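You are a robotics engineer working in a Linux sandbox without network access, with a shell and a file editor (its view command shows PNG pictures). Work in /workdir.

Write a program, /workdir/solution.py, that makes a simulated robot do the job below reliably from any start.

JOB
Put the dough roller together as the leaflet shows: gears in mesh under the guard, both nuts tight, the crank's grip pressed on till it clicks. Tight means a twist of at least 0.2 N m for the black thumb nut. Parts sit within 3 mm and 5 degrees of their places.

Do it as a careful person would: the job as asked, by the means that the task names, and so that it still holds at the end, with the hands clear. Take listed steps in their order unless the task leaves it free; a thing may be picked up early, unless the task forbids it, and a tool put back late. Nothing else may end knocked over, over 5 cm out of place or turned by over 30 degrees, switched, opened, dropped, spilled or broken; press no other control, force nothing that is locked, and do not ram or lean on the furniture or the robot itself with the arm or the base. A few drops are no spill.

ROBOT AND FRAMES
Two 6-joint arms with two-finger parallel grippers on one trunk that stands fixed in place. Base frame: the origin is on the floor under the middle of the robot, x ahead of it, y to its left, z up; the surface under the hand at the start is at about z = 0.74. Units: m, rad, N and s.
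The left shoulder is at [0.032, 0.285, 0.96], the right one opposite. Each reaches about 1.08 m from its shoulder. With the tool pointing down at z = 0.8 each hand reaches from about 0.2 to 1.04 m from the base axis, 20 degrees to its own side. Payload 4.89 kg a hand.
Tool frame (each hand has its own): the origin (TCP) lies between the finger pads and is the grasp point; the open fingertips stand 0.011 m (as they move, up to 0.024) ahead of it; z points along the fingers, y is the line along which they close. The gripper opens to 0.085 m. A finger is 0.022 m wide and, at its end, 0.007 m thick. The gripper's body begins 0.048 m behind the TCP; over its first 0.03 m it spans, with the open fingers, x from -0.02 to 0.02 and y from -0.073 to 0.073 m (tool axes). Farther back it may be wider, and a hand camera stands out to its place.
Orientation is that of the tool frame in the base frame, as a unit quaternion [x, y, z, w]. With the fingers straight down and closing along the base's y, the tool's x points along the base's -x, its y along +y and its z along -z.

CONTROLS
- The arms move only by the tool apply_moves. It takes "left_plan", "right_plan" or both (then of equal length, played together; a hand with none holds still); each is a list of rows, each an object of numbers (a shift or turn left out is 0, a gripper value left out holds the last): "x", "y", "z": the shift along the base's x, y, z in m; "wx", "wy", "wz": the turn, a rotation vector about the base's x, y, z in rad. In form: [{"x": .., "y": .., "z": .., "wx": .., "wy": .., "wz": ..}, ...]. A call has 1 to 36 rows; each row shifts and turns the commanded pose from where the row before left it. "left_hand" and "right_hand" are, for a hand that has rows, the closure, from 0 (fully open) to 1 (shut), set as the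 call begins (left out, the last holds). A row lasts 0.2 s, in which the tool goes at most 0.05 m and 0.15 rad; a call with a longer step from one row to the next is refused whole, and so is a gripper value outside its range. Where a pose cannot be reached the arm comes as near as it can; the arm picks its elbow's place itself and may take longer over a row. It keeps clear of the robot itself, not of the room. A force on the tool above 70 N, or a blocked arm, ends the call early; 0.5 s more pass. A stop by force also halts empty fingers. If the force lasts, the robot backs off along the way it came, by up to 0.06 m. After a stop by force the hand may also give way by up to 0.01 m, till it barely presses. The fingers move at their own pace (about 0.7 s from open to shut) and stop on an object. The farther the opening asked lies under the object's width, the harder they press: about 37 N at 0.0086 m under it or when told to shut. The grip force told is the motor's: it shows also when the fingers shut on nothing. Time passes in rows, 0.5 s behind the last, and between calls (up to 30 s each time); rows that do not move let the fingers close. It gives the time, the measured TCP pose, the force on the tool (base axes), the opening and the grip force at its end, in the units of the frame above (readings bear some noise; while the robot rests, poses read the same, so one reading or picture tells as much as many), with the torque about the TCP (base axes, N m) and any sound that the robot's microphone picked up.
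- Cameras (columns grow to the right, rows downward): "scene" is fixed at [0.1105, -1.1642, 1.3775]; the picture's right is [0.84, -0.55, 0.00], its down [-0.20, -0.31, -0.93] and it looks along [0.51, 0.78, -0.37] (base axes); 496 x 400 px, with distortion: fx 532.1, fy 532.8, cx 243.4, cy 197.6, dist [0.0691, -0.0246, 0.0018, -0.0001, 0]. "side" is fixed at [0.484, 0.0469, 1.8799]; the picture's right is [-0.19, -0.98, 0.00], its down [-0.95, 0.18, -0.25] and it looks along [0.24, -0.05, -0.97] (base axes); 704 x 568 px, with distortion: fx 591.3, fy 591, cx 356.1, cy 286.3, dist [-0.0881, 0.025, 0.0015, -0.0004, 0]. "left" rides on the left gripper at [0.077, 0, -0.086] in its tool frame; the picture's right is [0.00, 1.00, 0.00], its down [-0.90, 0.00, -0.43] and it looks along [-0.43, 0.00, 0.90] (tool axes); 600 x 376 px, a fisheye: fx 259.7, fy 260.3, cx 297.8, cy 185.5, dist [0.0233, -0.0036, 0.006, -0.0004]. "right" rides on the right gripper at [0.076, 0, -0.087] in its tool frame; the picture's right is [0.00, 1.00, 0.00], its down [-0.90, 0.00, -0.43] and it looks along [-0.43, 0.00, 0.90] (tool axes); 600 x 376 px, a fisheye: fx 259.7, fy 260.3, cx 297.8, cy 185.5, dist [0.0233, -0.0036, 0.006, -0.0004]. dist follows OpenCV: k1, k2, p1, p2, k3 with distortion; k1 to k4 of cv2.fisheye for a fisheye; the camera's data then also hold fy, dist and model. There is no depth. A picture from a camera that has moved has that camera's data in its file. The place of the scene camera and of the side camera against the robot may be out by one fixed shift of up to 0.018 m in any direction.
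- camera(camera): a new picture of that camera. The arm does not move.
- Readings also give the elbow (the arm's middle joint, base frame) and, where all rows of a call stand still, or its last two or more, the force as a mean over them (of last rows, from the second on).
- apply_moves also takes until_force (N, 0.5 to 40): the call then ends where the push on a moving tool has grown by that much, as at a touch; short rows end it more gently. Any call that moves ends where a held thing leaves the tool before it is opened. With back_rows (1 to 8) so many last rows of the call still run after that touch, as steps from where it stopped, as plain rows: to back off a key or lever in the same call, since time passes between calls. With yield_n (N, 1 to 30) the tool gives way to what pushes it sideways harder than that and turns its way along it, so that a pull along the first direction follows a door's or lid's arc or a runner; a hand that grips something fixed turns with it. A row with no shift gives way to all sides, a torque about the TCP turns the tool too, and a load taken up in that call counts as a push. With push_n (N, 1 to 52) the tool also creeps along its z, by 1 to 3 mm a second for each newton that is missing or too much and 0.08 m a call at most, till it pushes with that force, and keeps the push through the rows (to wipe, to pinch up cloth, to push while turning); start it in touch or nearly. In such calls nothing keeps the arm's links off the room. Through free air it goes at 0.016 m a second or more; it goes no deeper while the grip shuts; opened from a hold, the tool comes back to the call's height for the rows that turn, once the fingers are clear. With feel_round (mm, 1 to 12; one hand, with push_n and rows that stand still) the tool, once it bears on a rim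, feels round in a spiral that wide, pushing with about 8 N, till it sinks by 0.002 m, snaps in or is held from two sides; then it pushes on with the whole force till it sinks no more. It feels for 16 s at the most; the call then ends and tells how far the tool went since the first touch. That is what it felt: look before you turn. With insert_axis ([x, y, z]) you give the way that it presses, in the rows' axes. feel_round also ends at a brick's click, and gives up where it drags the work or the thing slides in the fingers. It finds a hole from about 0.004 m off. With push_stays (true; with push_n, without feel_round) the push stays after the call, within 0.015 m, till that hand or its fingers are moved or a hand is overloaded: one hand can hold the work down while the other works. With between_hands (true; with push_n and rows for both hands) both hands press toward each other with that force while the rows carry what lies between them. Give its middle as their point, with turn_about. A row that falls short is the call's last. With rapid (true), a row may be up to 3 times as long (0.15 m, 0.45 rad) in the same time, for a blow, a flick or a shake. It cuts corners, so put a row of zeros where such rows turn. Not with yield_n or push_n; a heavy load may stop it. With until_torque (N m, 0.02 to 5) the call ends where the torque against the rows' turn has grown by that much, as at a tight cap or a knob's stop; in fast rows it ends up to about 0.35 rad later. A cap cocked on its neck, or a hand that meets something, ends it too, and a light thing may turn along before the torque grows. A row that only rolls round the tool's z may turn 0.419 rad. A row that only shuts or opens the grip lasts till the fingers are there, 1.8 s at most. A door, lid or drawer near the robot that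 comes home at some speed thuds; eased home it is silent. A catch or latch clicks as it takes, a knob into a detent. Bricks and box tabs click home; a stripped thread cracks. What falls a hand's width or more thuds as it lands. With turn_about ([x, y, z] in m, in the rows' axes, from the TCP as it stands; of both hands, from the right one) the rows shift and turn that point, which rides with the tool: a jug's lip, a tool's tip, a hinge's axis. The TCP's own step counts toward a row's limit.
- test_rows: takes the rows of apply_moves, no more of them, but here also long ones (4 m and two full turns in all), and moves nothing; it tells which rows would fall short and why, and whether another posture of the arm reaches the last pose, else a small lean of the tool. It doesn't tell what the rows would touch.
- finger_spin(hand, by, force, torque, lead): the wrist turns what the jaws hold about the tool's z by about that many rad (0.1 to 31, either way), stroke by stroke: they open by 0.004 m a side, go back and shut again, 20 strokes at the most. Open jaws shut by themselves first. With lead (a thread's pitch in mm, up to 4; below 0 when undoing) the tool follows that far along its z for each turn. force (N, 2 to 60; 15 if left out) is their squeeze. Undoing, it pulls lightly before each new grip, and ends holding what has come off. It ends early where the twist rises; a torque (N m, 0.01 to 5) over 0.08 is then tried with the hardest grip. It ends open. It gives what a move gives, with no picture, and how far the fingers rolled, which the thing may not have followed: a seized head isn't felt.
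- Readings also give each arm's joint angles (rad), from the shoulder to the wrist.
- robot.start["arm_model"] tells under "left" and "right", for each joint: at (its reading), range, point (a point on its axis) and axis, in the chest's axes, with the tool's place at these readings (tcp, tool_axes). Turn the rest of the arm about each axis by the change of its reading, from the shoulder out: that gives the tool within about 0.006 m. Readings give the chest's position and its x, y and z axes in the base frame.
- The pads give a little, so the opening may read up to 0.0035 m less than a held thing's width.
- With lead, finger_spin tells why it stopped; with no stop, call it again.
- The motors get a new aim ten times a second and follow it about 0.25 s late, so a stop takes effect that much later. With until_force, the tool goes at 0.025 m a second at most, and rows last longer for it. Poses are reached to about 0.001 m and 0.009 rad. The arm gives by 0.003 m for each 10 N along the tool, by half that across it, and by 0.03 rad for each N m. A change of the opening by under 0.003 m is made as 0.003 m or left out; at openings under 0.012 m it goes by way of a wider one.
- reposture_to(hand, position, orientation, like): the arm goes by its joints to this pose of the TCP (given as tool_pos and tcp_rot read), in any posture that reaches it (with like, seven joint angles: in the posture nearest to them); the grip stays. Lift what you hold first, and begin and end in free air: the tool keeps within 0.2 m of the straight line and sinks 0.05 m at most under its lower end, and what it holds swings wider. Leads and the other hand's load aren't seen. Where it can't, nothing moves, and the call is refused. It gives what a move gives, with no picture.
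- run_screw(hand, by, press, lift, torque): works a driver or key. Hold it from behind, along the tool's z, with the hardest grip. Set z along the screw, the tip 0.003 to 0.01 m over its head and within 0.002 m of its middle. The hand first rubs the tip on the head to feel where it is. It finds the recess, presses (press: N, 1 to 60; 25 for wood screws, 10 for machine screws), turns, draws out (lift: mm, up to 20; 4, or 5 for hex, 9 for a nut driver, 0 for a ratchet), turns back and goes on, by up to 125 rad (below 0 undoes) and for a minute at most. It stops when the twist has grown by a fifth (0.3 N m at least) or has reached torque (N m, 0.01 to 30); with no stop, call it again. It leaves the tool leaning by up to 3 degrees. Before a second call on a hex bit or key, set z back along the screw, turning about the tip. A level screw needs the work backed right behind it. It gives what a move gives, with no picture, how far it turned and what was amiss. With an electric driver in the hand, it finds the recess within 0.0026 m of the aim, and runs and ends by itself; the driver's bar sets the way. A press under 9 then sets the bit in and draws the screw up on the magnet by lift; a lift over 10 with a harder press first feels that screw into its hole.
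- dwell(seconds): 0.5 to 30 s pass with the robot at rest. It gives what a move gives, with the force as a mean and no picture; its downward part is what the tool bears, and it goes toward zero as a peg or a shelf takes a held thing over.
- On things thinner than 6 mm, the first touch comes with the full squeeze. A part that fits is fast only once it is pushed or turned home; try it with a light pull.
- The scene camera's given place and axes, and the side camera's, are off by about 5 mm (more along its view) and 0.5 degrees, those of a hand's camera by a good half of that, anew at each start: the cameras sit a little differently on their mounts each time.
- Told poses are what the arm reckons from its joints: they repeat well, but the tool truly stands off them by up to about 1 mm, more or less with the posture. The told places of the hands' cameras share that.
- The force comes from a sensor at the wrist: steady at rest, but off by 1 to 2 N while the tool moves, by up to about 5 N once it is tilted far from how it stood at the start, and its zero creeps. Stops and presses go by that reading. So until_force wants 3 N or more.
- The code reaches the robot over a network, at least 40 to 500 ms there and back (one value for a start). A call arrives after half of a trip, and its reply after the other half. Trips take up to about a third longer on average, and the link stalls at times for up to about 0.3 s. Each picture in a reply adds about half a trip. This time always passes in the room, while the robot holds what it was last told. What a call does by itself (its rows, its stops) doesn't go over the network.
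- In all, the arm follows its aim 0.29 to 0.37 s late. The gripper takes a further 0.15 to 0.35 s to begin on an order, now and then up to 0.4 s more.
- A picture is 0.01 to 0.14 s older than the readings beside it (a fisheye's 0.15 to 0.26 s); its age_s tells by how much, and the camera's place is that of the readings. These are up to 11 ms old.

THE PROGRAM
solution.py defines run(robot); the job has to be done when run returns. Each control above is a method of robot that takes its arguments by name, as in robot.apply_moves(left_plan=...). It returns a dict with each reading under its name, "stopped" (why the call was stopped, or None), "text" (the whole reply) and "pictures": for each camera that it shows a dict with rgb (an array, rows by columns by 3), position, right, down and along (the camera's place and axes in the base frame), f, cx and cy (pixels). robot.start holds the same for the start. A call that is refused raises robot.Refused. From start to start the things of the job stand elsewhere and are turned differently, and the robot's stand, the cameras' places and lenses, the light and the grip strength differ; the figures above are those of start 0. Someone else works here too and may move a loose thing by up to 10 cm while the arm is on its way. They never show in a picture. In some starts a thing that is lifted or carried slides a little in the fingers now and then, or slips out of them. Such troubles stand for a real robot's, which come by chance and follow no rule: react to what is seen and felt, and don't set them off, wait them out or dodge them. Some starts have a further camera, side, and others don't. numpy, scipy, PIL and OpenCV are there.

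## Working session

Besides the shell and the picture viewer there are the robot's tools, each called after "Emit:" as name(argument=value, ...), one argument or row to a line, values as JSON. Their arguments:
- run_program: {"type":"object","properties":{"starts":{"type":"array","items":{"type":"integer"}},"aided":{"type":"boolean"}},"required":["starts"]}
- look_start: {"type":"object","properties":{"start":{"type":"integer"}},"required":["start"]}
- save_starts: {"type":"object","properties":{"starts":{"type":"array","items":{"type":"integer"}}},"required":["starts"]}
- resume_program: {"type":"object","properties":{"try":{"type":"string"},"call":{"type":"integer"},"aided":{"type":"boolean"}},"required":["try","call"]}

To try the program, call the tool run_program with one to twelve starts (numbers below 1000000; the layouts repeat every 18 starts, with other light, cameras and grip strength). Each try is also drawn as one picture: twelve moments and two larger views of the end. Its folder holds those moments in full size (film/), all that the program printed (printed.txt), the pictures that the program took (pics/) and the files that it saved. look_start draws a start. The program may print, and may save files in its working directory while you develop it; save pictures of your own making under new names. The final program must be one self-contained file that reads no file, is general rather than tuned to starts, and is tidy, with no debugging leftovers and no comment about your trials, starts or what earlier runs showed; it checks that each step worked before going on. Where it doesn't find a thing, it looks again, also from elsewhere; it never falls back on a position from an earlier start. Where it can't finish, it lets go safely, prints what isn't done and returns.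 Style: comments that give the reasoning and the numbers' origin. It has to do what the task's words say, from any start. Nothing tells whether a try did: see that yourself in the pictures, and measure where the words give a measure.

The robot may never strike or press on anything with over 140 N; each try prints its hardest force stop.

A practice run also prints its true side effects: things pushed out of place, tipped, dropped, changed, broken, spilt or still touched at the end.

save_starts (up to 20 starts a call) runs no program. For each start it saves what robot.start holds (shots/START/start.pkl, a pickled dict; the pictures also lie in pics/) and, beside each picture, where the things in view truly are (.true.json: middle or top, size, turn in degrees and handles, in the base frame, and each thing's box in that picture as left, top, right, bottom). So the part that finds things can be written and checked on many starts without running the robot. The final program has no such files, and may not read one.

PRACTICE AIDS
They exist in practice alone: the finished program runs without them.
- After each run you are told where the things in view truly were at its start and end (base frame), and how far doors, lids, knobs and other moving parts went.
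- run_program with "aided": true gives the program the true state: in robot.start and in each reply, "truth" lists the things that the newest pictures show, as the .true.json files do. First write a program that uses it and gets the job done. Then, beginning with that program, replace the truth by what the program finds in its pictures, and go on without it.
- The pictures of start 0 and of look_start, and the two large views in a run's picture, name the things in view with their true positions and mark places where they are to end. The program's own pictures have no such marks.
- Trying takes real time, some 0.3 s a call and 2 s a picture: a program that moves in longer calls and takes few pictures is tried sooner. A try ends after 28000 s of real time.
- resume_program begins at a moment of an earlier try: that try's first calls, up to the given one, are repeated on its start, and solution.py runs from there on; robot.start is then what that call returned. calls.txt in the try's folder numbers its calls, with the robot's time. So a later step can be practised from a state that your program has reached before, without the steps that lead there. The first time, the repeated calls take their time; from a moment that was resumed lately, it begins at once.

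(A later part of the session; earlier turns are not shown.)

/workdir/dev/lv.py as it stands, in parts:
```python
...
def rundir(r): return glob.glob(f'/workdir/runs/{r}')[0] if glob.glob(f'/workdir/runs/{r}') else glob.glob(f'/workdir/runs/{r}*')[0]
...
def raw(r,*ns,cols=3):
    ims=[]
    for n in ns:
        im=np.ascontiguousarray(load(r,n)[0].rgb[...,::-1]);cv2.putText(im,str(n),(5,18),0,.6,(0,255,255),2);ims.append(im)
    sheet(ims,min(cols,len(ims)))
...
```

```bash
cd /workdir; grep -E "SETBACK|SLID|FIND|found|SITE|ASIDE|NUDGE|END|REFUSED" runs/034_start96/log.txt | cut -c1-170 | awk 'NR<25 || NR>55' | head -100; cat dev/lv.py; cat src/b_shape.py
```

```text
[74] SITE [-40. -40.   0.] [  -0.    0. -100.] cpu11
[119]   HELD 1 29 57 SLID [ 0.36  0.45  3.55  0.21  1.53 -0.22] 0.97 1.16
[122]   HELD 2 54 111 SLID [ 0.18  0.06  1.27  0.11  0.81 -0.06] 0.94 1.15
[182]   HELD 1 160 262 SLID [ 2.91  0.05  3.47  0.39 -1.28 -0.1 ] 0.47 1.28
[252] SETBACK the keeper is not where it was < do fill take grab >
[264] FIND AGAIN keeper
[274]   found [43.75 43.98  0.03] [  -0.05    0.01 -177.87]
[561] SETBACK stopped in row 16 (right hand): the held thing left the tool; the commanded pose is now the measured one < do fill fit_in go >
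[576] FIND AGAIN crank
[586]   found [-90.04  12.65 -68.3 ] [  5.12 -93.03  16.36]
[586] NUDGE crank [-149.86   48.18   10.01]
[592] FIND AGAIN crank
[603]   found [47.33 28.08 -0.45] [ 5.29  1.15 -0.14]
[603] NUDGE crank [-149.3    48.48    8.62]
[609] FIND AGAIN crank
[620]   found [55.11 -0.1  -2.41] [-5.69 -1.09  0.28]
[620] NUDGE crank [-150.49   47.94    9.74]
[626] FIND AGAIN crank
[637]   found [46.96 28.65 -1.64] [ 0.96  0.15 -0.06]
[637] NUDGE crank [-150.11   48.17    9.52]
[643] FIND AGAIN crank
[654]   found [47.45 27.96 -2.31] [-0.11 -0.09  0.15]
[654] NUDGE crank [-150.34   47.9    10.16]
[660] FIND AGAIN crank
[854] FIND AGAIN crank
[865]   found [45.43 33.78 -3.38] [ 5.02 -0.36 -0.79]
[865] NUDGE crank [-149.54   48.79    9.25]
[871] FIND AGAIN crank
[882]   found [52.47  4.93 -4.23] [-4.76  0.22  0.53]
[882] NUDGE crank [-150.13   48.47    9.99]
[888] FIND AGAIN crank
[899]   found [73.79 41.35 -4.48] [-0.38  0.06  5.43]
[899] NUDGE crank [-135.23   19.3    10.43]
[905] FIND AGAIN crank
[916]   found [55.    0.38  0.06] [2.99 3.79 0.09]
[916] NUDGE crank [-135.08   19.28    8.02]
[922] FIND AGAIN crank
[933]   found [54.64  0.3  -1.32] [-3.48 -3.87 -0.18]
[933] NUDGE crank [-135.25   19.23   10.05]
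[939] FIND AGAIN crank
[950]   found [53.23 -0.5  -0.4 ] [ 0.98 -0.   -0.01]
[950] NUDGE crank [-135.19   19.15    9.92]
[956] SETBACK the crank does not come to lie as it should < do fill >
[961] FIND AGAIN crank
[973]   found [51.9  -1.68 -0.79] [-0.24  0.7   0.32]
[980] FIND AGAIN crank
[990]   found [ 0.31  0.44 -0.31] [ 0.69 -0.49  0.1 ]
[990] NUDGE crank [-134.91   19.4     9.46]
[996] FIND AGAIN crank
[1023]   found [51.88 -1.79 -1.42] [-0.72 -0.08 -0.31]
[1023] NUDGE crank [-135.3    19.26    9.83]
[1029] FIND AGAIN crank
[1040]   found [50.16 -0.88 -0.74] [ 4.37  0.68 -0.31]
[1040] NUDGE crank [-134.71   19.81    8.65]
[1046] FIND AGAIN crank
[1057]   found [-17.73  20.2   -1.99] [-4.27 -0.89  0.01]
[1057] NUDGE crank [-137.66   17.36    9.64]
[1063] FIND AGAIN crank
[1074]   found [48.66 -3.08 -1.35] [2.75 0.51 0.25]
[1074] NUDGE crank [-137.5    17.74    9.42]
[1080] FIND AGAIN crank
[1091]   found [24.15 10.74 -2.08] [ -3.04  -0.27 -12.1 ]
[1091] NUDGE crank [-134.47   45.91    9.55]
[1097] FIND AGAIN crank
[1108]   found [16.01  8.78 -1.15] [  0.45  -0.16 -10.22]
[1108] NUDGE crank [-133.48   82.99    9.89]
[1114] SETBACK the crank does not come to lie as it should < do fill >
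[1127] FIND AGAIN crank
[1140]   found [-6.38 26.9  -1.48] [-0.27  0.25 -0.04]
[1140] NUDGE crank [-133.55   82.56    9.75]
[1146] FIND AGAIN crank
[1157]   found [53.95  0.92 -0.63] [ 0.94 -0.98 -0.45]
[1157] NUDGE crank [-133.61   82.84    9.28]
[1163] FIND AGAIN crank
[1174]   found [52.82 -0.29  0.63] [-0.65  0.87  0.42]
[1174] NUDGE crank [-133.76   82.74    9.81]
[1180] FIND AGAIN crank
[1191]   found [-2.57  9.75  0.18] [ 1.34 -0.36  1.06]
[1191] NUDGE crank [-153.6    80.54    9.51]
[1197] FIND AGAIN crank
[1208]   found [52.01 -0.27  0.34] [-1.26  0.57  0.06]
[1208] NUDGE crank [-153.55   80.51    9.97]
[1214] FIND AGAIN crank
[1225]   found [51.26 -0.63 -1.46] [-0.3  -0.51  0.05]
[1225] NUDGE crank [-153.66   80.28    9.7 ]
[1231] FIND AGAIN crank
[1242]   found [10.69 24.84 -0.51] [ 1.33  0.06 -0.11]
[1242] NUDGE crank [-153.55   80.61    9.7 ]
[1248] SETBACK the crank does not come to lie as it should < do fill >
[1253] FIND AGAIN crank
[1265]   found [50.32 -1.35 -0.55] [ 0.5  -0.09  0.03]
[1271] FIND AGAIN crank
[1281]   found [ 0.18 -0.05 -0.88] [-2.63  0.56  0.19]
[1281] NUDGE crank [-153.59   80.35    9.59]
[1287] FIND AGAIN crank
[1298]   found [10.15 24.94 -0.8 ] [ 0.87 -0.3  -0.11]
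[1298] NUDGE crank [-153.6    80.57    9.31]
[1304] FIND AGAIN crank
[1315]   found [49.67 -0.5  -0.49] [ 0.48  0.02 -0.12]
[1315] NUDGE crank [-153.59   80.64    9.82]
exec(open('/workdir/dev/core.py').read())
import sys,os
from PIL import Image
K=Kinds();KN={k.name:k for k in vars(K).values() if isinstance(k,Kind)}
def rundir(r): return glob.glob(f'/workdir/runs/{r}')[0] if glob.glob(f'/workdir/runs/{r}') else glob.glob(f'/workdir/runs/{r}*')[0]
def load(r,n,off=0):
    d=rundir(r);hand,tool,op,st=pickle.load(open(f'{d}/v_{n:03d}.pkl','rb'))
    vs=sorted(int(f.split('_')[-1][:-4]) for f in glob.glob(d+'/v_*.pkl'));ps=sorted((f for f in glob.glob(d+'/pics/*t.json') if '/000_' not in f and 'true' not in f),key=lambda f:int(f.split('/')[-1].split('_')[0]))
    f=ps[len(ps)-len(vs)+vs.index(n)];p=json.load(open(f));p['rgb']=np.array(Image.open(f[:-4]+'png').convert('RGB'))
    v=View(hand,p,st['mounts'],tool,op);v.tag=str(n);v.n=n
    W=World.__new__(World);W.kinds=K;W.things=[];W.unseen=[];W.bounds=st['bounds']
    for nm,T,seat,f in st['things']:
        t=Thing(KN[nm],T);t.seat=seat;W.things.append(t)
    v.known=W.items();v.load=st['loads'][hand] and (W.things[st['loads'][hand][0]],st['loads'][hand][1])
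    return v,W

def raw(r,*ns,cols=3):
    ims=[]
    for n in ns:
        im=np.ascontiguousarray(load(r,n)[0].rgb[...,::-1]);cv2.putText(im,str(n),(5,18),0,.6,(0,255,255),2);ims.append(im)
    sheet(ims,min(cols,len(ims)))
def tw(A,B,ax=None):
    ax=A[:3,:3] if ax is None else ax
    return twist_between(A,B)@np.kron(np.eye(2),ax)*[1e3,1e3,1e3,57.3,57.3,57.3]


# ---------------------------------------------------------------------------------------------
# Shapes: unions of convex solids. They are given in mm and kept in metres.
# ---------------------------------------------------------------------------------------------

def along_axis(u, v, w, axis):
    """Points from section coordinates (u, v) and a run w along the axis 'x', 'y' or 'z'."""
    u, v, w = np.broadcast_arrays(u, v, w)
    return np.stack({"x": (w, u, v), "y": (u, w, v), "z": (u, v, w)}[axis], -1) * MM


class Solid:
    """A convex body with its straight edges, its round edges and, if turned, its mantle."""

    def __init__(self, corners, lines=(), rings=(), mantle=None):
        self.corners, self.lines, self.rings, self.mantle = corners, lines, rings, mantle
        planes = ConvexHull(corners).equations
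        self.planes = planes[np.unique(planes.round(5) + 0.0, axis=0, return_index=True)[1]]


def prism(section, start, end, axis="z"):
    u, v = np.array(section, float).T
    low, high = along_axis(u, v, start, axis), along_axis(u, v, end, axis)
    before, after = unit(low - np.roll(low, 1, 0)), unit(np.roll(low, -1, 0) - low)
    sharp = (before * after).sum(1) < 0.8
    lines = [*zip(low, np.roll(low, 1, 0)), *zip(high, np.roll(high, 1, 0)),
             *zip(low[sharp], high[sharp])]
    return Solid(np.r_[low, high], lines)


def box(x0, x1, y0, y1, z0, z1):
    return prism([(x0, y0), (x1, y0), (x1, y1), (x0, y1)], z0, z1)


def rounded(x0, x1, y0, y1, radius):
    corners = [(x1 - radius, y1 - radius), (x0 + radius, y1 - radius),
               (x0 + radius, y0 + radius), (x1 - radius, y0 + radius)]
    return [(x + radius * np.cos(a), y + radius * np.sin(a))
            for k, (x, y) in enumerate(corners) for a in np.radians(90 * k + np.arange(4) * 30)]


def ring(radius, at, centre=(0, 0), axis="z"):
    return along_axis(*centre, at, axis), np.eye(3)["xyz".index(axis)], radius * MM


def lathe(profile, centre=(0, 0), axis="z", creases=(0, -1)):
    """A convex turned body from (run, radius) pairs; creases tells which of them show as edges."""
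    run, radius = np.array(profile, float).T
    angle = np.arange(12)[:, None] * np.pi / 6
    corners = along_axis(centre[0] + radius * np.cos(angle), centre[1] + radius * np.sin(angle),
                         run, axis).reshape(-1, 3)
    rings = [ring(r, w, centre, axis) for w, r in profile]
    return Solid(corners, (), [rings[k] for k in creases], rings)


def stack_planes(solids):
    """All planes as one array (solid, face, 4), padded with planes that hold everything."""
    planes = np.zeros((len(solids), max(len(s.planes) for s in solids), 4))
    planes[..., 3] = -10.0
    for row, solid in zip(planes, solids):
        row[:len(solid.planes)] = solid.planes
    return planes


def sunk(points, items):
    """How deep the points reach into the table or into the (shape, pose) items."""
    return max([FLOOR - points[:, 2].min()] + [-shape.distance(apply(inverse(T), points)).min() for shape, T in items])


class Shape:
    """Solids, plus sample points on the edges and mantles that a camera can make out."""

    def __init__(self, solids, holes=(), step=2.0):
        self.solids, self.planes = solids, stack_planes(solids)
        self.corners = np.concatenate([s.corners for s in solids])
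        self.low, self.high = self.corners.min(0), self.corners.max(0)
        self.middle = (self.low + self.high) / 2
        self.radius = np.linalg.norm(self.corners - self.middle, axis=1).max()
        self.boxes = [((s.corners.min(0) + s.corners.max(0)) / 2, np.ptp(s.corners, axis=0) / 2) for s in solids]
        self.step = step * MM
        self._sample_edges(holes)
        self._sample_mantles()

    def _spread(self, length):
        count = max(1, int(length / self.step + 0.4))
        return (np.arange(count)[:, None] + 0.5) / count

    def _ring_samples(self, centre, axis, radius):
        u, v = np.roll(axis, 1), np.roll(axis, 2)
        angle = 2 * np.pi * self._spread(max(2 * np.pi * radius, 12 * self.step))
        return np.c_[centre + radius * (np.cos(angle) * u + np.sin(angle) * v),
                     np.cos(angle) * v - np.sin(angle) * u]

    def _sample_edges(self, holes):
        straight = [np.zeros((0, 6))]
        for a, b in (line for s in self.solids for line in s.lines):
            points = a + (b - a) * self._spread(np.linalg.norm(b - a))
            straight.append(np.c_[points, np.tile(unit(b - a), (len(points), 1))])
        straight = np.concatenate(straight)
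        # An edge that lies in a flat face of the union, or inside it, does not show.
        u = unit(np.cross(straight[:, 3:], (0.31, 0.52, 0.8)))
        v = np.cross(straight[:, 3:], u)
        filled = sum(self.distance(straight[:, :3] + 0.2 * MM * (np.cos(a) * u + np.sin(a) * v)) < 0
                     for a in np.arange(16) * np.pi / 8)
        rings = [r for s in self.solids for r in s.rings] + list(holes)
        self.edges = np.concatenate([straight[(filled != 8) & (filled < 14)]]
                                    + [self._ring_samples(*r) for r in rings])

    def _sample_mantles(self):
        rows = [np.zeros((0, 8))]
        for mantle in (s.mantle for s in self.solids if s.mantle):
            for (a, axis, ra), (b, _, rb) in zip(mantle, mantle[1:]):
                run = (b - a) @ axis
                t = self._spread(abs(run))
                rows.append(np.c_[a + (b - a) * t, np.tile(axis, (len(t), 1)), ra + (rb - ra) * t,
                                  np.full(len(t), (rb - ra) / run)])
        self.mantles = np.concatenate(rows)

    def distance(self, points):
        """Distance to the nearest face plane: exact before a face, too small beside a corner."""
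        flat = self.planes.reshape(-1, 4)
        heights = (flat[:, :3] @ points.T + flat[:, 3:]).reshape(*self.planes.shape[:2], -1)
        return heights.max(1).min(0)

    def outline(self, eye):
        """Points and tangents of all edges, and of the mantles' outlines as seen from eye."""
        centre, axis, radius, slope = np.split(self.mantles, [3, 6, 7], 1)
        run = ((eye - centre) * axis).sum(1, keepdims=True)
        across = eye - centre - run * axis
        cosine = (radius + slope * run) / (np.linalg.norm(across, axis=1, keepdims=True) + 1e-9)
        real = np.abs(cosine[:, 0]) < 0.98
        u = unit(across)
        v = np.cross(axis, u) * np.sqrt(np.maximum(0, 1 - cosine ** 2))
        rows = [np.c_[centre + radius * out, unit(axis + slope * out)][real]
                for out in (cosine * u + v, cosine * u - v)]
        return np.split(np.concatenate([self.edges] + rows), 2, 1)

    def hides(self, eye, points, grow=-0.15 * MM):
        """Whether the line from eye to each point passes through the shape, grown by so much."""
        return self.entry(eye, points, grow) < 1

    def entry(self, eye, points, grow):
        """How much of each such line lies before the shape, from 0 to 1."""
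        shares = np.ones(len(points))
        sight = points - eye
        nearest = np.clip(sight @ (self.middle - eye) / (sight ** 2).sum(1), 0, 1)
        close = np.linalg.norm(eye + nearest[:, None] * sight - self.middle, axis=1) < self.radius + 0.005
        if close.any():
            flat = self.planes.reshape(-1, 4).astype(np.float32)
            rate = flat[:, :3] @ sight[close].T.astype(np.float32) + np.float32(1e-12)
            meet = -(flat[:, :3] @ eye + flat[:, 3] - grow).astype(np.float32)[:, None] / rate
            size = (*self.planes.shape[:2], -1)
            enter = np.where(rate < 0, meet, 0).reshape(size).max(1)
            leave = np.where(rate > 0, meet, 1).reshape(size).min(1)
            shares[close] = np.where(np.maximum(enter, 0) < leave, enter, 1).min(0).clip(0, 1)
        return shares
```

```bash
cd /workdir; grep -E "SETBACK|SLID|found|SITE|ASIDE|NUDGE|END|REFUSED" runs/034_start96/log.txt | cut -c1-170 | tail -32; grep -n "crank" src/e_parts.py src/f_kinds.py; cat src/c_grip.py; grep -n "def troubles\|troubles\|def wariness" -A0 src/*.py; sed -n '/def wariness/,/^    def /p' src/k_mover.py; sed -n '/^class Obstacles/,/^class /p' src/*.py | head -70
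```

```text
[1371]   found [20.01 12.59 -2.95] [-0.43  0.04  0.01]
[1371] NUDGE crank [-153.69   80.57    9.8 ]
[1388]   found [49.19 -2.76 -3.26] [-0.03  0.09  0.03]
[1388] NUDGE crank [-153.55   80.63    9.63]
[1390] SETBACK the arm fell short of a pose < do fill make_room nudge go >
[1413]   found [-0.08 -0.09  0.09] [-0.03  0.04  0.06]
[1413] NUDGE crank [-153.48   80.76    9.69]
[1430]   found [55.07 -0.1   0.02] [ 1.02 -0.22 -0.19]
[1430] NUDGE crank [-153.46   80.6     9.45]
[1447]   found [53.62 -0.92 -0.55] [-1.34  0.41  0.14]
[1447] NUDGE crank [-153.52   80.76    9.69]
[1464]   found [-1.12 28.34  0.13] [ 1.18  0.03 -0.24]
[1464] NUDGE crank [-153.17   80.72    9.36]
[1482]   found [52.72 -2.74 -1.15] [-1.25 -0.    0.29]
[1482] NUDGE crank [-153.45   80.66    9.58]
[1499]   found [23.95 13.45 -1.66] [ 2.41 -0.6  -0.1 ]
[1499] NUDGE crank [-152.98   80.6     9.22]
[1516]   found [51.98 -2.09 -1.71] [-1.82  0.24  0.09]
[1516] NUDGE crank [-153.45   80.6     9.46]
[1522] SETBACK the crank does not come to lie as it should < do fill >
[1545]   found [-3.62 28.29 -1.57] [-0.4   0.23 -0.11]
[1545] NUDGE crank [-153.23   80.93    9.72]
[1562]   found [52.02 -1.39 -2.37] [ 1.38 -0.81 -0.47]
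[1562] NUDGE crank [-153.29   80.82    9.81]
[1579]   found [21.71 12.41 -2.3 ] [0.2  0.63 0.41]
[1579] NUDGE crank [-153.37   80.91    9.56]
[1596]   found [50.86 -1.75 -3.09] [-1.11 -0.27  0.1 ]
[1596] NUDGE crank [-153.4    80.66    9.66]
[1613]   found [-4.87 27.69 -2.82] [ 1.37 -0.17 -0.14]
[1613] NUDGE crank [-153.44   80.79    9.29]
[1630]   found [-4.07 26.84 -3.68] [-3.27 -0.23 -0.25]
[1742] END t=7667.4 cpu3000 ['snap']
src/e_parts.py:13:# Where the drive roller's hexagon begins, and where the crank's hub comes to rest on it.
src/e_parts.py:93:def crank_shape():
src/f_kinds.py:126:        self.crank = Kind("crank", crank_shape(), "pale", 0.56, (-EZ, (0.044, 1, 0), (0.044, -1, 0)))
src/f_kinds.py:128:        self.grip = Kind("crank grip", grip_shape(), "brown", 0.7, ((32, 0, -2.5), -EZ, EZ), spun(EZ, 24))
src/f_kinds.py:133:                      (self.grip, 1), (self.nut, 2), (self.keeper, 2), (self.crank, 1)]
src/f_kinds.py:158:        self.crank.pinch((0, 0, 13), EY, 23.9, [1, 4, 8, 11], leans=range(-60, 61, 15))
src/f_kinds.py:160:        self.crank.pinch((CRANK_THROW, 0, 28), EX, 8, [3, 5.5], cost=2)


# ---------------------------------------------------------------------------------------------
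# The gripper. Its sizes (mm) come from the robot's description and from its own camera's pictures.
# ---------------------------------------------------------------------------------------------

def finger_lead(opening):
    """How far the fingertips stand ahead of the TCP. The fingers swing on 57.5 mm links, which
    gives the 11 mm (open) to 24 mm (nearly shut) of the robot's description."""
    return (np.sqrt(57.5 ** 2 - (opening / MM / 2 - 5.5) ** 2) - 33.0) * MM


def link(a, b, radius, half_width):
    """A bar of the fingers' linkage between two pivots (y, z)."""
    a, b = np.array(a, float), np.array(b, float)
    run = unit(b - a) * radius
    side = np.array([-run[1], run[0]])
    return prism([a - run + side, b + run + side, b + run - side, a - run - side], -half_width, half_width, "x")


def gripper_shape(opening):
    """The gripper in its tool frame, as it hides things from its own camera, to the nearest 0.5 mm of opening."""
    return _gripper_shape(round(2 * opening / MM) / 4)


@functools.cache
def _gripper_shape(inner):
    tip, solids = finger_lead(2 * inner * MM) / MM, [box(-30, 30, -38, 38, -140, -66)]
    for s in (1, -1):
        solids += [box(-11, 11, s * inner, s * (inner + 7.5), tip - 37.5, tip),
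                   link((s * (inner + 8), tip - 24), (s * (inner + 8), tip - 44), 6, 8),
                   link((s * (inner + 8), tip - 44), (s * (inner + 25.5), tip - 51), 6.5, 14),
                   link((s * 13, -77.5), (s * (inner + 7.5), tip - 44.5), 6, 19.5),
                   link((s * (55 + inner / 6), -64 - inner * 0.56), (s * (inner + 25.5), tip - 51), 6, 14)]
    return Shape(solids, step=6)
src/k_mover.py:134:        self.troubles = []
--
src/k_mover.py:136:    def wariness(self, tools):
--
src/k_mover.py:139:        for T in self.troubles:
--
src/k_mover.py:168:        self.troubles.append(tool_at(hand, goal))
--
src/k_mover.py:190:            self.troubles.append(goal)
--
src/n_hands.py:71:            self.mover.troubles.append(planned @ grasp)
--
src/n_hands.py:81:            self.mover.troubles.append(tool)
--
src/n_hands.py:108:                self.mover.troubles.append(tool)
--
src/n_hands.py:172:        self.mover.troubles.append(tool)
--
src/q_job.py:176:                self.mover.troubles.append(tool_for(0))
    def wariness(self, tools):
        """A cost for each of the tool poses: 2 for every trouble within some 3 cm and 15 degrees of it."""
        costs = np.zeros(tools.shape[:-2])
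        for T in self.troubles:
            cosines = ((tools[..., :3, :3] * T[:3, :3]).sum((-1, -2)) - 1) / 2
            costs += 2 * np.exp(20 * (cosines - 1) - ((tools[..., :3, 3] - T[:3, 3]) ** 2).sum(-1) / 0.04 ** 2)
        return costs

    def obstacles(self, hand, *without, other_at=None):
class Obstacles:
    """The table's plane, the boxes round the solids of (shape, pose) items, and the robot itself."""

    # The robot keeps clear of itself and would stop short of a pose that comes nearer than this.
    ARM_GAP = 0.02
    # Its bench and its trunk, as large as test_rows makes them out to be.
    BODY = Shape([box(-300, 170, -600, 600, 0, 810), box(-250, 150, -90, 90, 810, 1500)], step=500)
    # Clearances are told up to this much.
    RANGE = 0.06

    def __init__(self, items, other_arm=None, room=True):
        """With room false, the items are all that there is."""
        self.floor, self.other_arm = FLOOR if room else -np.inf, other_arm
        frames, halves = [], []
        for shape, T in items + [(self.BODY, np.eye(4))] * room:
            frames += [T @ shift(*middle) for middle, _ in shape.boxes]
            halves += [half for _, half in shape.boxes]
        frames, self.halves = np.array(frames, np.float32), np.array(halves, np.float32)
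        self.axes, self.middles = frames[:, :3, :3], frames[:, :3, 3]
        self.extents = np.einsum("bij,bj->bi", np.abs(self.axes), self.halves)

    def clearance(self, spheres):
        spheres = spheres.reshape(-1, 4).astype(np.float32)
        centres, radii = spheres[:, :3], spheres[:, 3]
        gap = min(self.RANGE, (centres[:, 2] - radii).min() - self.floor)
        low, high = (centres - radii[:, None]).min(0), (centres + radii[:, None]).max(0)
        near = ((self.middles + self.extents > low - gap) & (self.middles - self.extents < high + gap)).all(1)
        if gap > 0 and near.any():
            axes = self.axes[near]
            offsets = centres @ np.concatenate(axes, 1) - np.einsum("bi,bij->bj", self.middles[near], axes).ravel()
            squares = np.maximum(np.abs(offsets) - self.halves[near].ravel(), 0) ** 2
            distances = np.sqrt((squares[:, 0::3] + squares[:, 1::3] + squares[:, 2::3]).min(1))
            gap = min(gap, (distances - radii).min())
        return gap

    def arm_clearance(self, hand, q):
        """The same for the links, which also have to spare the other arm and their own hand."""
        if not np.isfinite(strain(q)).all():
            return -1.0
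        tool, points = arm_points(hand, q)
        links, stout = link_spheres(points), placed(tool, STOUT_HAND)
        gap = min(self.clearance(links), sphere_gap(links[..., :12, :], stout) - self.ARM_GAP)
        if self.other_arm is not None:
            gap = min(gap, sphere_gap(np.concatenate([links, stout], -2), self.other_arm) - self.ARM_GAP)
        return gap


# ---------------------------------------------------------------------------------------------
# Talking to the robot
# ---------------------------------------------------------------------------------------------

class Arms:
```

```bash
cd /workdir/dev; cat > t20.py <<'E'
from lv import *
import glob
vs=sorted(int(f.split('_')[-1][:-4]) for f in glob.glob(rundir('034_start96')+'/v_*.pkl'))
print([v for v in vs if 560<v<660])
raw('034_start96',*[v for v in vs if 578<v<610][:6])
E
python3 t20.py; sed -n 1,80p debug.py
```

```text
[566, 568, 572, 574, 576, 578, 580, 582, 584, 586, 595, 597, 599, 601, 603, 612, 614, 616, 618, 620, 629, 631, 633, 635, 637, 646, 648, 650, 652, 654]


# ---- development harness ----
import pickle, time, os, traceback
np.set_printoptions(precision=2, suppress=True, linewidth=200)
_LOG = open('log.txt', 'w'); _N = [0]; _J = []
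def L(*a):
    print(f'[{_N[0]}]', *a, file=_LOG); _LOG.flush()
def _tw(A, B, axes=np.eye(3)):
    t = twist_between(A, B); return f'{t[:3] @ axes * 1e3} {np.degrees(t[3:] @ axes)}'
def _overlay(v, items, target=None, span=None, N=420, others=(), gamma=.75):
    eye = v.camera[:3, 3]
    if target is None: target = apply(items[0][1], items[0][0].middle)
    if span is None: span = max(items[0][0].radius * 2.3, .07)
    d = unit(target - eye); up = -v.camera[:3, 1]
    r = unit(np.cross(d, up)); dn = np.cross(d, r); g = (np.arange(N) - N / 2 + .5) * span / N
    uv = v.project(target + g[None, :, None] * r + g[:, None, None] * dn).astype(np.float32)
    im = cv2.remap(v.rgb, uv[..., 0], uv[..., 1], cv2.INTER_CUBIC); im = np.ascontiguousarray((255 * (im / 255.) ** gamma).astype(np.uint8)[..., ::-1])
    for k, (sh, T) in enumerate(items):
        P, _ = v.visible_edges(sh, T, [o for o in list(items) + list(others) if o[1] is not T]); Y = apply(T, P) - eye
        s = np.linalg.norm(target - eye) / np.maximum(Y @ d, 1e-3); q = np.c_[(Y @ r) * s, (Y @ dn) * s] * N / span + N / 2 - .5
        for x in q[(np.abs(q) < 2 * N).all(1)]: cv2.circle(im, tuple(int(a) for a in x * 16), 15, [(0, 255, 0), (255, 0, 255)][min(k, 1)], -1, cv2.LINE_AA, 4)
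    return im
def _shot(tag, v, thing):
    W = _J[0].world
    im = _overlay(v, [(thing.kind.shape, thing.pose), (W.frame.kind.shape, W.frame.pose)][:1 + (thing is not W.frame)], others=W.items(thing, W.frame))
    cv2.putText(im, f'{v.n} {tag}', (5, 18), 0, .6, (0, 255, 255), 2); cv2.imwrite(f'o_{v.n:03d}_{tag}.jpg', im)
class _Proxy:
    def __init__(s, robot): s.r = robot; s.Refused = robot.Refused; s.start = robot.start
    def __getattr__(s, name):
        f = getattr(s.r, name)
        def g(**k):
            try: r = f(**k)
            except s.Refused as e:
                L('REFUSED', name, e); raise
            _N[0] += 1
            if name != 'camera':
                hs = [h for h in HANDS if h + '_plan' in k or k.get('hand') == h]
                opts = {a: b for a, b in k.items() if not a.endswith('_plan')}
                if opts or r['stopped'] or r.get('heard'):
                    L('   .', name[:5], len(k.get(hs[0] + '_plan', ())) if hs else '', opts, f"t={r['clock']}", *[f"F{np.array(r[h + '_wrist_force'])} M{np.array(r[h + '_moment'])} w{r[h + '_grip_width']*1e3:.1f}" for h in hs], (r['stopped'] or '')[:160], r.get('heard') or '')
                if name != 'apply_moves' or 'push_n' in k: L('   TEXT', [x for x in r['text'].split('\n') if x[:4] not in ('left', 'righ', 'ches', 'cloc')])
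            return r
        return g
def _wrap(cls, name):
    def deco(w):
        f = getattr(cls, name); setattr(cls, name, lambda *a, **k: w(f, *a, **k))
    return deco
_Q = [0, 0]; _judge = judge
def judge(*a):
    _Q[:] = _judge(*a); return tuple(_Q)
_refine = refine
def refine(*a, **k):
    r = _refine(*a, **k); _Q[0] = r[1]; return r
@_wrap(Arms, 'look')
def _(f, s, hand, known):
    v = f(s, hand, known); v.n = _N[0]
    pickle.dump((hand, v.tool, v.opening, _state()), open(f'v_{v.n:03d}.pkl', 'wb'))
    return v
@_wrap(Arms, '_fell_short')
def _(f, s, hand):
    r = f(s, hand); d, a = gap_between(s.tool(hand), s.aim[hand])
    if r or d > .004 or a > 1.5: L('  GAP', hand, r, round(d * 1e3, 1), round(a, 1), s.force(hand))
    return r
@_wrap(Arms, 'settle')
def _(f, s, hand, goal, *a, **k):
    n = _N[0]; r = f(s, hand, goal, *a, **k); L('  settle', _N[0] - n, _tw(goal, s.tool(hand))); return r
@_wrap(Eyes, 'measure')
def _(f, s, thing, views, off, *a):
    T = thing.pose; r = f(s, thing, views, off, *a); L('  measure', thing.kind.name, [v.n for v in views], r, f'q{_Q[0]/thing.kind.clarity:.2f} lead{thing.lead:.0f}', _tw(T, thing.pose)); _shot('m', views[-1], thing); return r
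@_wrap(Eyes, 'locate_frame')
def _(f, s, view, *a):
    T = s.world.frame.pose
    try: return f(s, view, *a)
    finally: L('  frame', f'q{_Q[0]/s.world.frame.kind.clarity:.2f}', _tw(T, s.world.frame.pose, T[:3, :3]))
@_wrap(Eyes, 'locate_held')
def _(f, s, hand, view, *a, **k):
    thing, T = s.mover.loads[hand]
    try: return f(s, hand, view, *a, **k)
    finally:
```

View /workdir/dev/m.png

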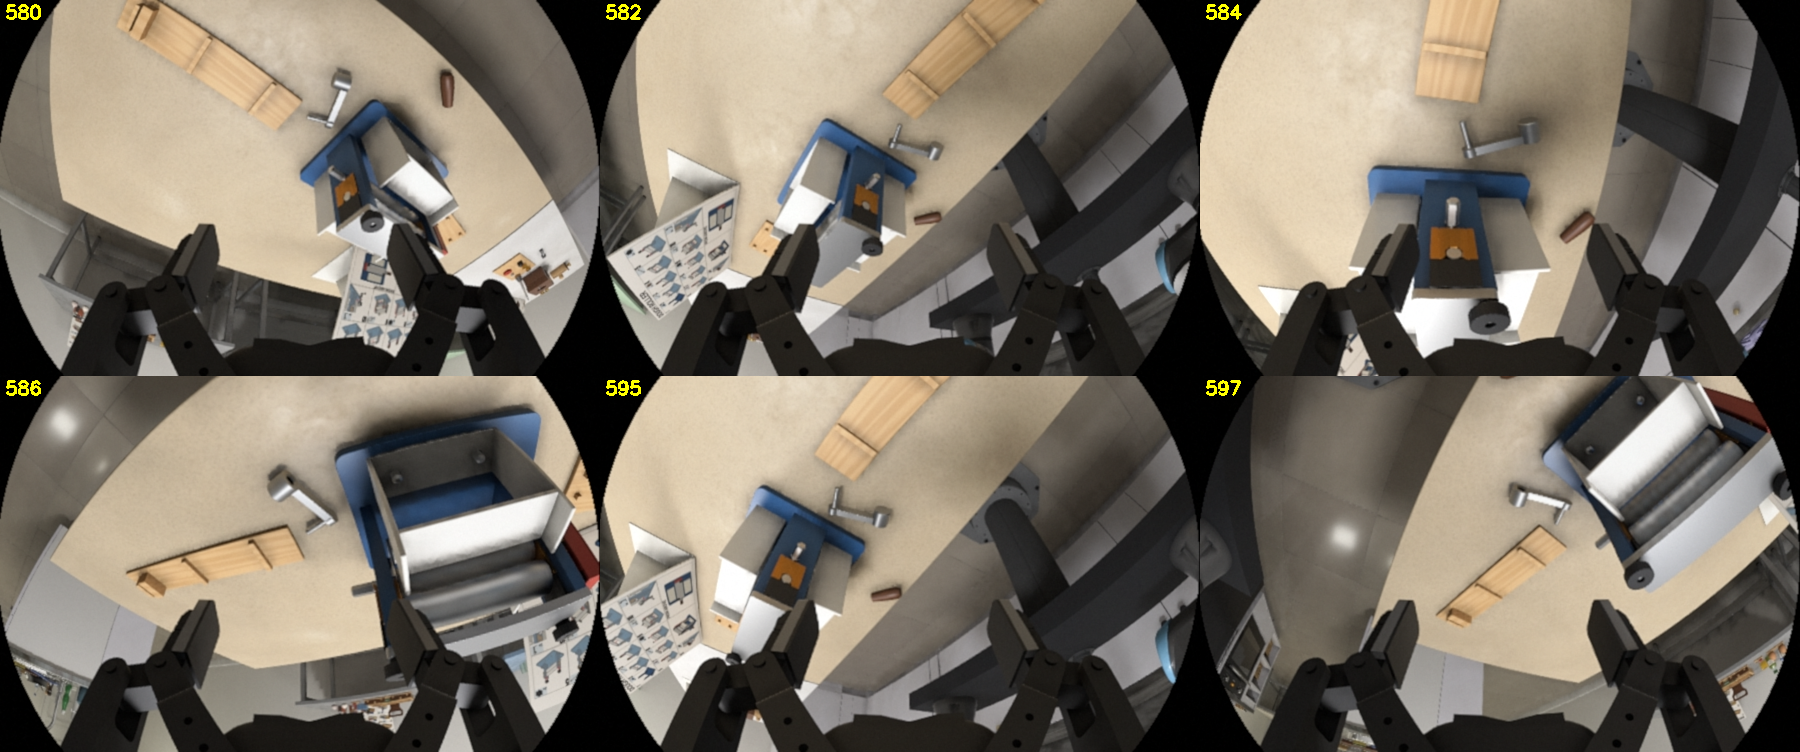

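```bash
cd /workdir; sed -n 90,102p src/e_parts.py; sed -n 1,125p src/f_kinds.py; sed -n 125,161p src/f_kinds.py; grep -n "def hand_spheres" -A32 src/g_kin.py; dev/lg.sh 034_start96 1628 1660 170
```

```text
                 [ring(5.4, z, (s * 45, 0)) for s in (1, -1) for z in (0, 3)], step=3)


def crank_shape():
    """The hub's socket opens toward -z; the arm runs along x."""
    return Shape([lathe([(0, 11.95), (21.8, 11.95), (22.6, 11.15)], creases=(0, 1)),
                  box(10, 61.5, -7, 7, 0, 8.8), lathe([(0, 9), (8.8, 9)], (CRANK_THROW, 0)),
                  lathe([(8.8, 4), (38.7, 4), (39.7, 3)], (CRANK_THROW, 0), creases=(0, 2))], step=1.5)


def grip_shape():
    """The bore opens toward -z."""
    return Shape([lathe([(0, 8.95), (32, 11.45), (49.8, 11.45), (GRIP_LENGTH, 7.85)])], [ring(4.3, 0)], step=1.5)


# ---------------------------------------------------------------------------------------------
# How the parts look, lie and are held
# ---------------------------------------------------------------------------------------------

class Kind:
    """A sort of thing: its shape, its colours, the ways it can lie, and its symmetries."""

    def __init__(self, name, shape, colour, clarity, downs=(-EZ,), turns=(np.eye(4),), perch=None, gold_from=None):
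        """clarity is the quality that judge() usually gives the real thing; downs holds the directions
        that can point down; perch is the height (mm) at which it lies on its board."""
        self.name, self.shape, self.clarity, self.turns = name, shape, clarity, np.array(turns)
        # Poses on a level surface, with the middle over the origin; the usual one comes first.
        self.rests = [self._resting(unit(down)) for down in downs]
        self.first_rest = self.rests[0] if perch is None else shift(*(-shape.middle[:2]), perch * MM)
        inner = self._inner_points()
        golden = inner[:, 0] > (np.inf if gold_from is None else gold_from * MM)
        self.patches = [(colour, inner[~golden])] + [("gold", inner[golden])] * bool(golden.any())
        # For each grasp, the part's width between the pads as they touch it and once they have shut on it.
        self.grasps, (self.widths, self.spans, self.grasp_costs) = np.zeros((0, 4, 4)), np.zeros((3, 0))
        self.spheres, self.flips = self._cover(), self._flips()

    def _resting(self, down):
        tilt = turn(unit(np.cross(down, -EZ)) if down[2] < 0.99 else EX, np.degrees(np.arccos(-down[2])))
        x, y, _ = apply(tilt, self.shape.middle)
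        return shift(-x, -y, -apply(tilt, self.shape.corners)[:, 2].min()) @ tilt

    def footing(self, T):
        """The height of the surface that the thing would rest on at T."""
        return apply(T, self.shape.corners)[:, 2].min()

    def nearest_turn(self, T, like):
        """T under the symmetry that brings it nearest to the other pose."""
        poses = T @ self.turns
        return poses[np.einsum("nij,ij->n", poses[:, :3, :3], like[:3, :3]).argmax()]

    def misfit(self, A, B):
        """Distance (m) and angle (degrees) between two poses; a round part's spin does not count."""
        middle = shift(*self.shape.middle)
        distance, angle = gap_between(self.nearest_turn(A, B) @ middle, B @ middle)
        if len(self.turns) > 4:
            axis = unit(twist_between(*self.turns[:2])[3:])
            angle = np.degrees(np.arccos(min(1, (A[:3, :3] @ axis) @ (B[:3, :3] @ axis))))
        return distance, angle

    def alike(self, A, B):
        distance, angle = gap_between(self.nearest_turn(A, B), B)
        return distance < 6 * MM and angle < 20

    def _flips(self):
        """The half turns that leave the thing's box in place, or its main body, and so are easily overlooked."""
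        flips, centres = [np.eye(4)], (self.shape.middle, self.shape.boxes[0][0])
        for centre, axis in itertools.product(centres, np.eye(3)):
            flip = shift(*centre) @ turn(axis, 180) @ shift(*-centre)
            new = all(distance > 2 * MM or angle > 20 for distance, angle in (self.misfit(flip, T) for T in flips))
            if new and np.linalg.norm(centre - self.shape.middle) < 3 * MM:
                flips.append(flip)
        return np.reshape(flips[1:], (-1, 4, 4))

    def _inner_points(self):
        """Points spread through the solids: wherever they are seen from, they show the surface."""
        random = np.random.default_rng(0)
        total = sum(np.prod(half) for _, half in self.shape.boxes)
        points = np.concatenate([middle + half * random.uniform(-0.8, 0.8, (int(150 * np.prod(half) / total), 3))
                                 for middle, half in self.shape.boxes])
        return points[self.shape.distance(points) < 0]

    def _cover(self):
        """Small spheres over the surface, by which a carried thing is kept clear of the others."""
        points = np.r_[self.shape.corners, self.shape.edges[:, :3], self.shape.outline(np.ones(3))[0]]
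        cell = max(0.008, self.shape.radius / 6)
        points = points[np.unique(np.round(points / cell), axis=0, return_index=True)[1]]
        return np.c_[points, np.full(len(points), 2 * MM)]

    def pinch(self, point, across, width, bites, toward=-EZ, leans=range(-180, 180, 15), cost=0.0, span=None):
        """Adds the grasps that close across the given direction on a point (mm), with the fingertips
        each of the bites (mm) past it, leaning every way that leaves the hand clear of the part."""
        body = Obstacles([(self.shape, np.eye(4))], room=False)
        spheres = hand_spheres((width + 10) * MM)
        for lean, bite, side in itertools.product(leans, bites, (1, -1)):
            z = apply(turn(across, lean), toward)
            tcp = np.array(point) * MM + z * (bite * MM - finger_lead(width * MM))
            grasp = pose(axes_from(z, side * np.array(across)), tcp)
            # A roller's box is stouter than its round body, and would bar the grasps that are rolled.
            if body.clearance(placed(grasp, spheres)) > 0.5 * MM or self.name.endswith("roller"):
                self.grasps = np.r_[self.grasps, [grasp]]
                self.widths, self.spans = np.r_[self.widths, width * MM], np.r_[self.spans, (span or width) * MM]
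                self.grasp_costs = np.r_[self.grasp_costs, cost + 0.12 * (max(bites) - bite)]

    def pinch_askew(self):
        """Adds grasps across a block's corners, for one that has fallen where the hand cannot be set
        square to it. It turns between the pads, so these only serve to take it to a free spot."""
        size = np.ptp(self.shape.corners, axis=0) / MM
        for axis, angle in itertools.product(np.r_[np.eye(3), -np.eye(3)], (30, 60, 120, 150)):
            across = apply(turn(axis, angle), np.roll(axis, 1))
            self.pinch(self.shape.middle / MM, across, round(np.abs(across) @ size), [2], axis, range(-60, 61, 20),
                       cost=10, span=size.min())


def spun(axis, count):
    return [turn(axis, 360 * k / count) for k in range(count)]


class Kinds:
    """All kinds. Grasp widths are the measured sizes; bites keep the fingertips off the neighbours."""

    def __init__(self):
        sides = (-EZ, EX, EY, EZ)
        self.frame = Kind("frame", frame_shape(), "blue", 0.6)
        self.leaflet = Kind("leaflet", leaflet_shape(), "pale", 0.35)
        self.leaflet.patches.append(("blue", MM * np.array([on_leaflet(y, z) for y, z in LEAFLET_BLUES])))
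        self.rack = Kind("rollers' rack", rack_shape(), "wood", 0.4)
        self.board = Kind("plate's board", plate_board_shape(), "wood", 0.4)
        # On the table a roller lies on its gear and its body's far end, at a slope of 0.9 degrees.
        lying = [(-0.016, 0, -1)]
        self.drive = Kind("drive roller", roller_shape(True), "pale", 0.4, lying, spun(EX, 6), 28.8, gold_from=96)
        self.top = Kind("top roller", roller_shape(False), "pale", 0.4, lying, spun(EX, 12), 28.8, gold_from=96)
        self.bronze = Kind("bronze block", block_shape(35.4, 22.8), "gold", 0.48, sides, spun(EZ, 2))
        self.keeper = Kind("keeper", block_shape(25), "dark", 0.5, sides[:3],
                           spun(EZ, 2) + [shift(z=25 * MM) @ turn(axis, 180) for axis in (EX, EY)])
        self.guard = Kind("guard", guard_shape(), "red", 0.68, (-EZ, -EX, EX, EY, -EY))
        self.plate = Kind("top plate", plate_shape(), "pale", 0.72, turns=spun(EZ, 2), perch=15.5)
        self.nut = Kind("thumb nut", nut_shape(), "dark", 0.72, (-EZ, EZ, EX), spun(EZ, 24))
        self.table = Kind("dough table", dough_table_shape(), "pale", 0.56, (-EZ, EY, EZ, EX), spun(EZ, 2))
        self.table = Kind("dough table", dough_table_shape(), "pale", 0.56, (-EZ, EY, EZ, EX), spun(EZ, 2))
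        self.crank = Kind("crank", crank_shape(), "pale", 0.56, (-EZ, (0.044, 1, 0), (0.044, -1, 0)))
        # The grip lies on its cone, whose flank slopes by 2.5 in 32.
        self.grip = Kind("crank grip", grip_shape(), "brown", 0.7, ((32, 0, -2.5), -EZ, EZ), spun(EZ, 24))
        self._add_grasps()
        # The loose parts and their numbers, the plainest first: each one found is ruled out for the next.
        # Both rollers are looked for as the short one.
        self.stock = [(self.guard, 1), (self.plate, 1), (self.top, 2), (self.table, 2), (self.bronze, 2),
                      (self.grip, 1), (self.nut, 2), (self.keeper, 2), (self.crank, 1)]
        self.fixtures = self.frame, self.leaflet, self.rack, self.board

    def _add_grasps(self):
        for s in (1, -1):
            self.frame.pinch((s * POST_X, s * STUD_Y, 150), EX, 13.2, [14], leans=range(-40, 41, 10))
        for roller, roll in itertools.product((self.drive, self.top), np.arange(-30, 31, 7.5)):
            # The gear draws the centre of mass about 12 mm toward its end.
            roller.pinch((12, 0, 0), turn(EX, roll)[:3, 1], 33.8, [9], -turn(EX, roll)[:3, 2], range(-45, 46, 15))
        for block, height in ((self.bronze, 35.4), (self.keeper, 25)):
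            block.pinch((0, 0, height - 6), EX, 20.9, [1, 3, 6, 10], leans=range(-60, 61, 15))
            block.pinch((0, 0, height / 2), EX, 20.9, [3, 8], cost=1)
            block.pinch((0, 0, height / 2), EY, 34.3, [0, 5], cost=1)
            block.pinch((0, 0, height / 2), EZ, height, [-3, 5], toward=EX, cost=2)
            block.pinch_askew()
        self.guard.pinch((0, 0, 134), EY, 54.8, [0, 6, 12], leans=range(-90, 91, 15))
        self.guard.pinch((0, 0, 80), EY, 54.8, [2, 6], cost=1)
        self.guard.pinch((0, 0, 134), EX, 21, [6, 12], leans=range(-90, 91, 15), cost=2)
        self.plate.pinch((0, 0, 4), EY, 56, [0, 2.5, 5, 8], leans=range(-45, 46, 15))
        self.nut.pinch((0, 0, 9.7), EY, 25.9, [0, 2.5, 5])
        self.nut.pinch((0, 0, 7.2), EZ, 14.4, [4], toward=EX, leans=[0], cost=2)
        for x in (-66.9, 66.9):
            self.table.pinch((x, 0, 108), EX, 4, [2, 5, 8], leans=range(-45, 46, 15))
            for y in (-17, 17):
                self.table.pinch((x, y, 60), EX, 4, [8], cost=2)
        self.crank.pinch((0, 0, 13), EY, 23.9, [1, 4, 8, 11], leans=range(-60, 61, 15))
        # Fingertips that end near its axis would squeeze the round pin out.
        self.crank.pinch((CRANK_THROW, 0, 28), EX, 8, [3, 5.5], cost=2)
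        self.grip.pinch((0, 0, 38), EY, 22.9, [3, 6, 9])
81:def hand_spheres(opening):
82-    """Last wrist link, camera, the box opposite it and the gripper as spheres (x, y, z, radius) in the tool frame."""
83-    inner, tip = opening / MM / 2, finger_lead(opening) / MM
84-    rows = [(0, 0, z, 42) for z in range(-115, -250, -30)]
85-    rows += [(82, 0, -98, 26), (58, 0, -118, 15), (0, 0, -80, 20)]
86-    rows += [(-44, y, z, 15) for y in (-8, 8) for z in (-100, -118)]
87-    for s in (1, -1):
88-        rows += [(x, s * (inner + 3.7), z, 3.7) for x in (-7.3, 0, 7.3)
89-                 for z in np.linspace(tip - 33.8, tip - 3.7, 5)]
90-        rows += [(x, s * (inner + y), tip - 0.5, 0.5) for x in (-10.5, 10.5) for y in (0.5, 6.5)]
91-        rows += [(0, s * (inner + 9), tip - back, 6) for back in (25, 35)]
92-        rows += [(x, s * (inner + y), tip - back, 7.5) for x in (-6.5, 6.5) for y, back in ((16, 46), (25.5, 51))]
93-        rows += [(x, s * (13 + t * (inner - 5.5)), -77.5 + t * (tip + 33), 6.5)
94-                 for x in (-13, 0, 13) for t in np.linspace(0, 1, 5)]
95-        rows += [(0, s * (55 + inner / 6), -64 - inner * 0.56, 14), (0, s * 35, -85, 20),
96-                 (0, s * (40 + inner * 0.6), -55 - inner * 0.2, 13)]
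97-    return np.array(rows, float) * MM
98-
99-
100-def placed(T, spheres):
101-    centres = spheres[:, :3] @ np.swapaxes(T[..., :3, :3], -1, -2) + T[..., None, :3, 3]
102-    return np.concatenate([centres, np.broadcast_to(spheres[:, 3:], (*centres.shape[:-1], 1))], -1)
103-
104-
105-def link_spheres(points):
106-    """The arm's links as spheres, a few mm stouter than they look in the pictures."""
107-    links = [(0, 1, 0.065, 7), (2, 3, 0.05, 9), (4, 5, 0.046, 4), (5, 6, 0.046, 4)]
108-    centres = np.concatenate([np.linspace(points[..., a, :], points[..., b, :], count, axis=-2)
109-                              for a, b, _, count in links], -2)
110-    radii = np.concatenate([np.full((count, 1), radius) for _, _, radius, count in links])
111-    return np.concatenate([centres, np.broadcast_to(radii, (*centres.shape[:-1], 1))], -1)
112-
113-
[1629] GAP right False 6.2 0.4 [ 0.6 -2.6 -1.8]
[1630] measure crank [1628, 1630] True q0.91 lead73 [ 0.19 -0.27 -0.1 ] [-1.8 0.25 0.2 ]
[1630] found [-4.07 26.84 -3.68] [-3.27 -0.23 -0.25]
[1630] grab right crank lean28 w8.0 play4 [68. -2.6 26.5]
[1631] GAP right False 6.3 0.4 [ 0.5 -2.7 -1.9]
[1632] GAP right False 6.2 0.5 [ 1.6 -2.5 -0.3]
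[1633] measure crank [1633] True q0.98 lead96 [-0.07 -0.18 0.9 ] [2.01 0.63 0.26]
[1634] GAP right False 6.0 0.4 [ 0.3 -2.8 0. ]
[1635] GAP right False 6.1 0.4 [ 0.3 -3.6 -0.1]
[1636] GAP right False 6.2 0.4 [ 0.5 -3.5 0.2]
[1637] GAP right False 5.7 0.4 [ 0.3 -2.2 -1.5]
[1637] set_down right [550. -87.47 740. ]
[1638] GAP right False 6.6 0.3 [ 2.1 -3.6 -1.4]
[1639] HELD 1 40 41 [ 0.22 -0.11 -0.32 0.23 -0.02 0.13] 1.14 1.13
[1639] held q1.14 [ 0.23 0.1 -0.31] [-0.15 -0.87 -0.25]
[1640] GAP right False 6.6 0.4 [ 1.9 -4.2 -0.9]
[1641] . apply 22 {'uf': 5.0} t=7387.4 F[ 1.5 -4.9 1. ] M[ 0.36 0.28 -0.43] w8.1 
[1641] GAP right False 7.0 0.2 [ 1.5 -4.9 1. ]
[1642] GAP right False 6.5 0.2 [ 2.3 -3.8 -0.3]
[1643] GAP right False 6.3 0.2 [ 1.6 -5. -1.1]
[1644] GAP right False 6.1 0.5 [ 0.3 -2.7 -1.7]
[1645] GAP right False 6.1 0.5 [-0.1 -2.9 -1.3]
[1647] GAP right False 5.8 0.5 [-0.5 -1.8 -3.1]
[1648] measure crank [1646, 1648] True q0.96 lead94 [ 4.21 3.54 -0.02] [-0. -0.01 0.53]
[1648] grab right crank lean30 w23.9 play9 [2. 0. 9.54]
[1649] GAP right False 5.8 0.5 [-0.4 -1.7 -2.8]
[1650] GAP right False 6.7 0.4 [-0.7 -2.1 -3.3]
[1651] measure crank [1651] True q1.17 lead68 [ 0.33 -0.88 -0.01] [ 0. 0.01 -0.29]
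[1652] GAP right False 6.6 0.5 [-0.5 -1.6 -3.2]
[1653] GAP right False 7.0 0.5 [-1.1 -2.2 -3.3]
[1654] GAP right False 7.0 0.5 [-1.3 -1.8 -2.3]
[1655] GAP right False 7.0 0.5 [-0.9 -2.1 -3.5]
[1656] GAP right False 6.6 0.3 [ 1.7 -4.7 1.4]
[1657] frame q1.11 [-0.19 0.6 0.03] [ 0.02 -0.02 -0.07]
[1657] HELD 1 51 54 [ 0.34 -0.03 -0.38 0.28 -0.9 0.25] 0.77 0.78
[1657] held q0.77 [ 1.22 2.02 -0.12] [-1.23 -0.12 2.82]
[1658] GAP right False 7.5 0.5 [ 2.1 -4.6 1. ]
[1660] settle 3 [ 0.37 0.59 -0.19] [ 0.03 0.13 -0.13]
```

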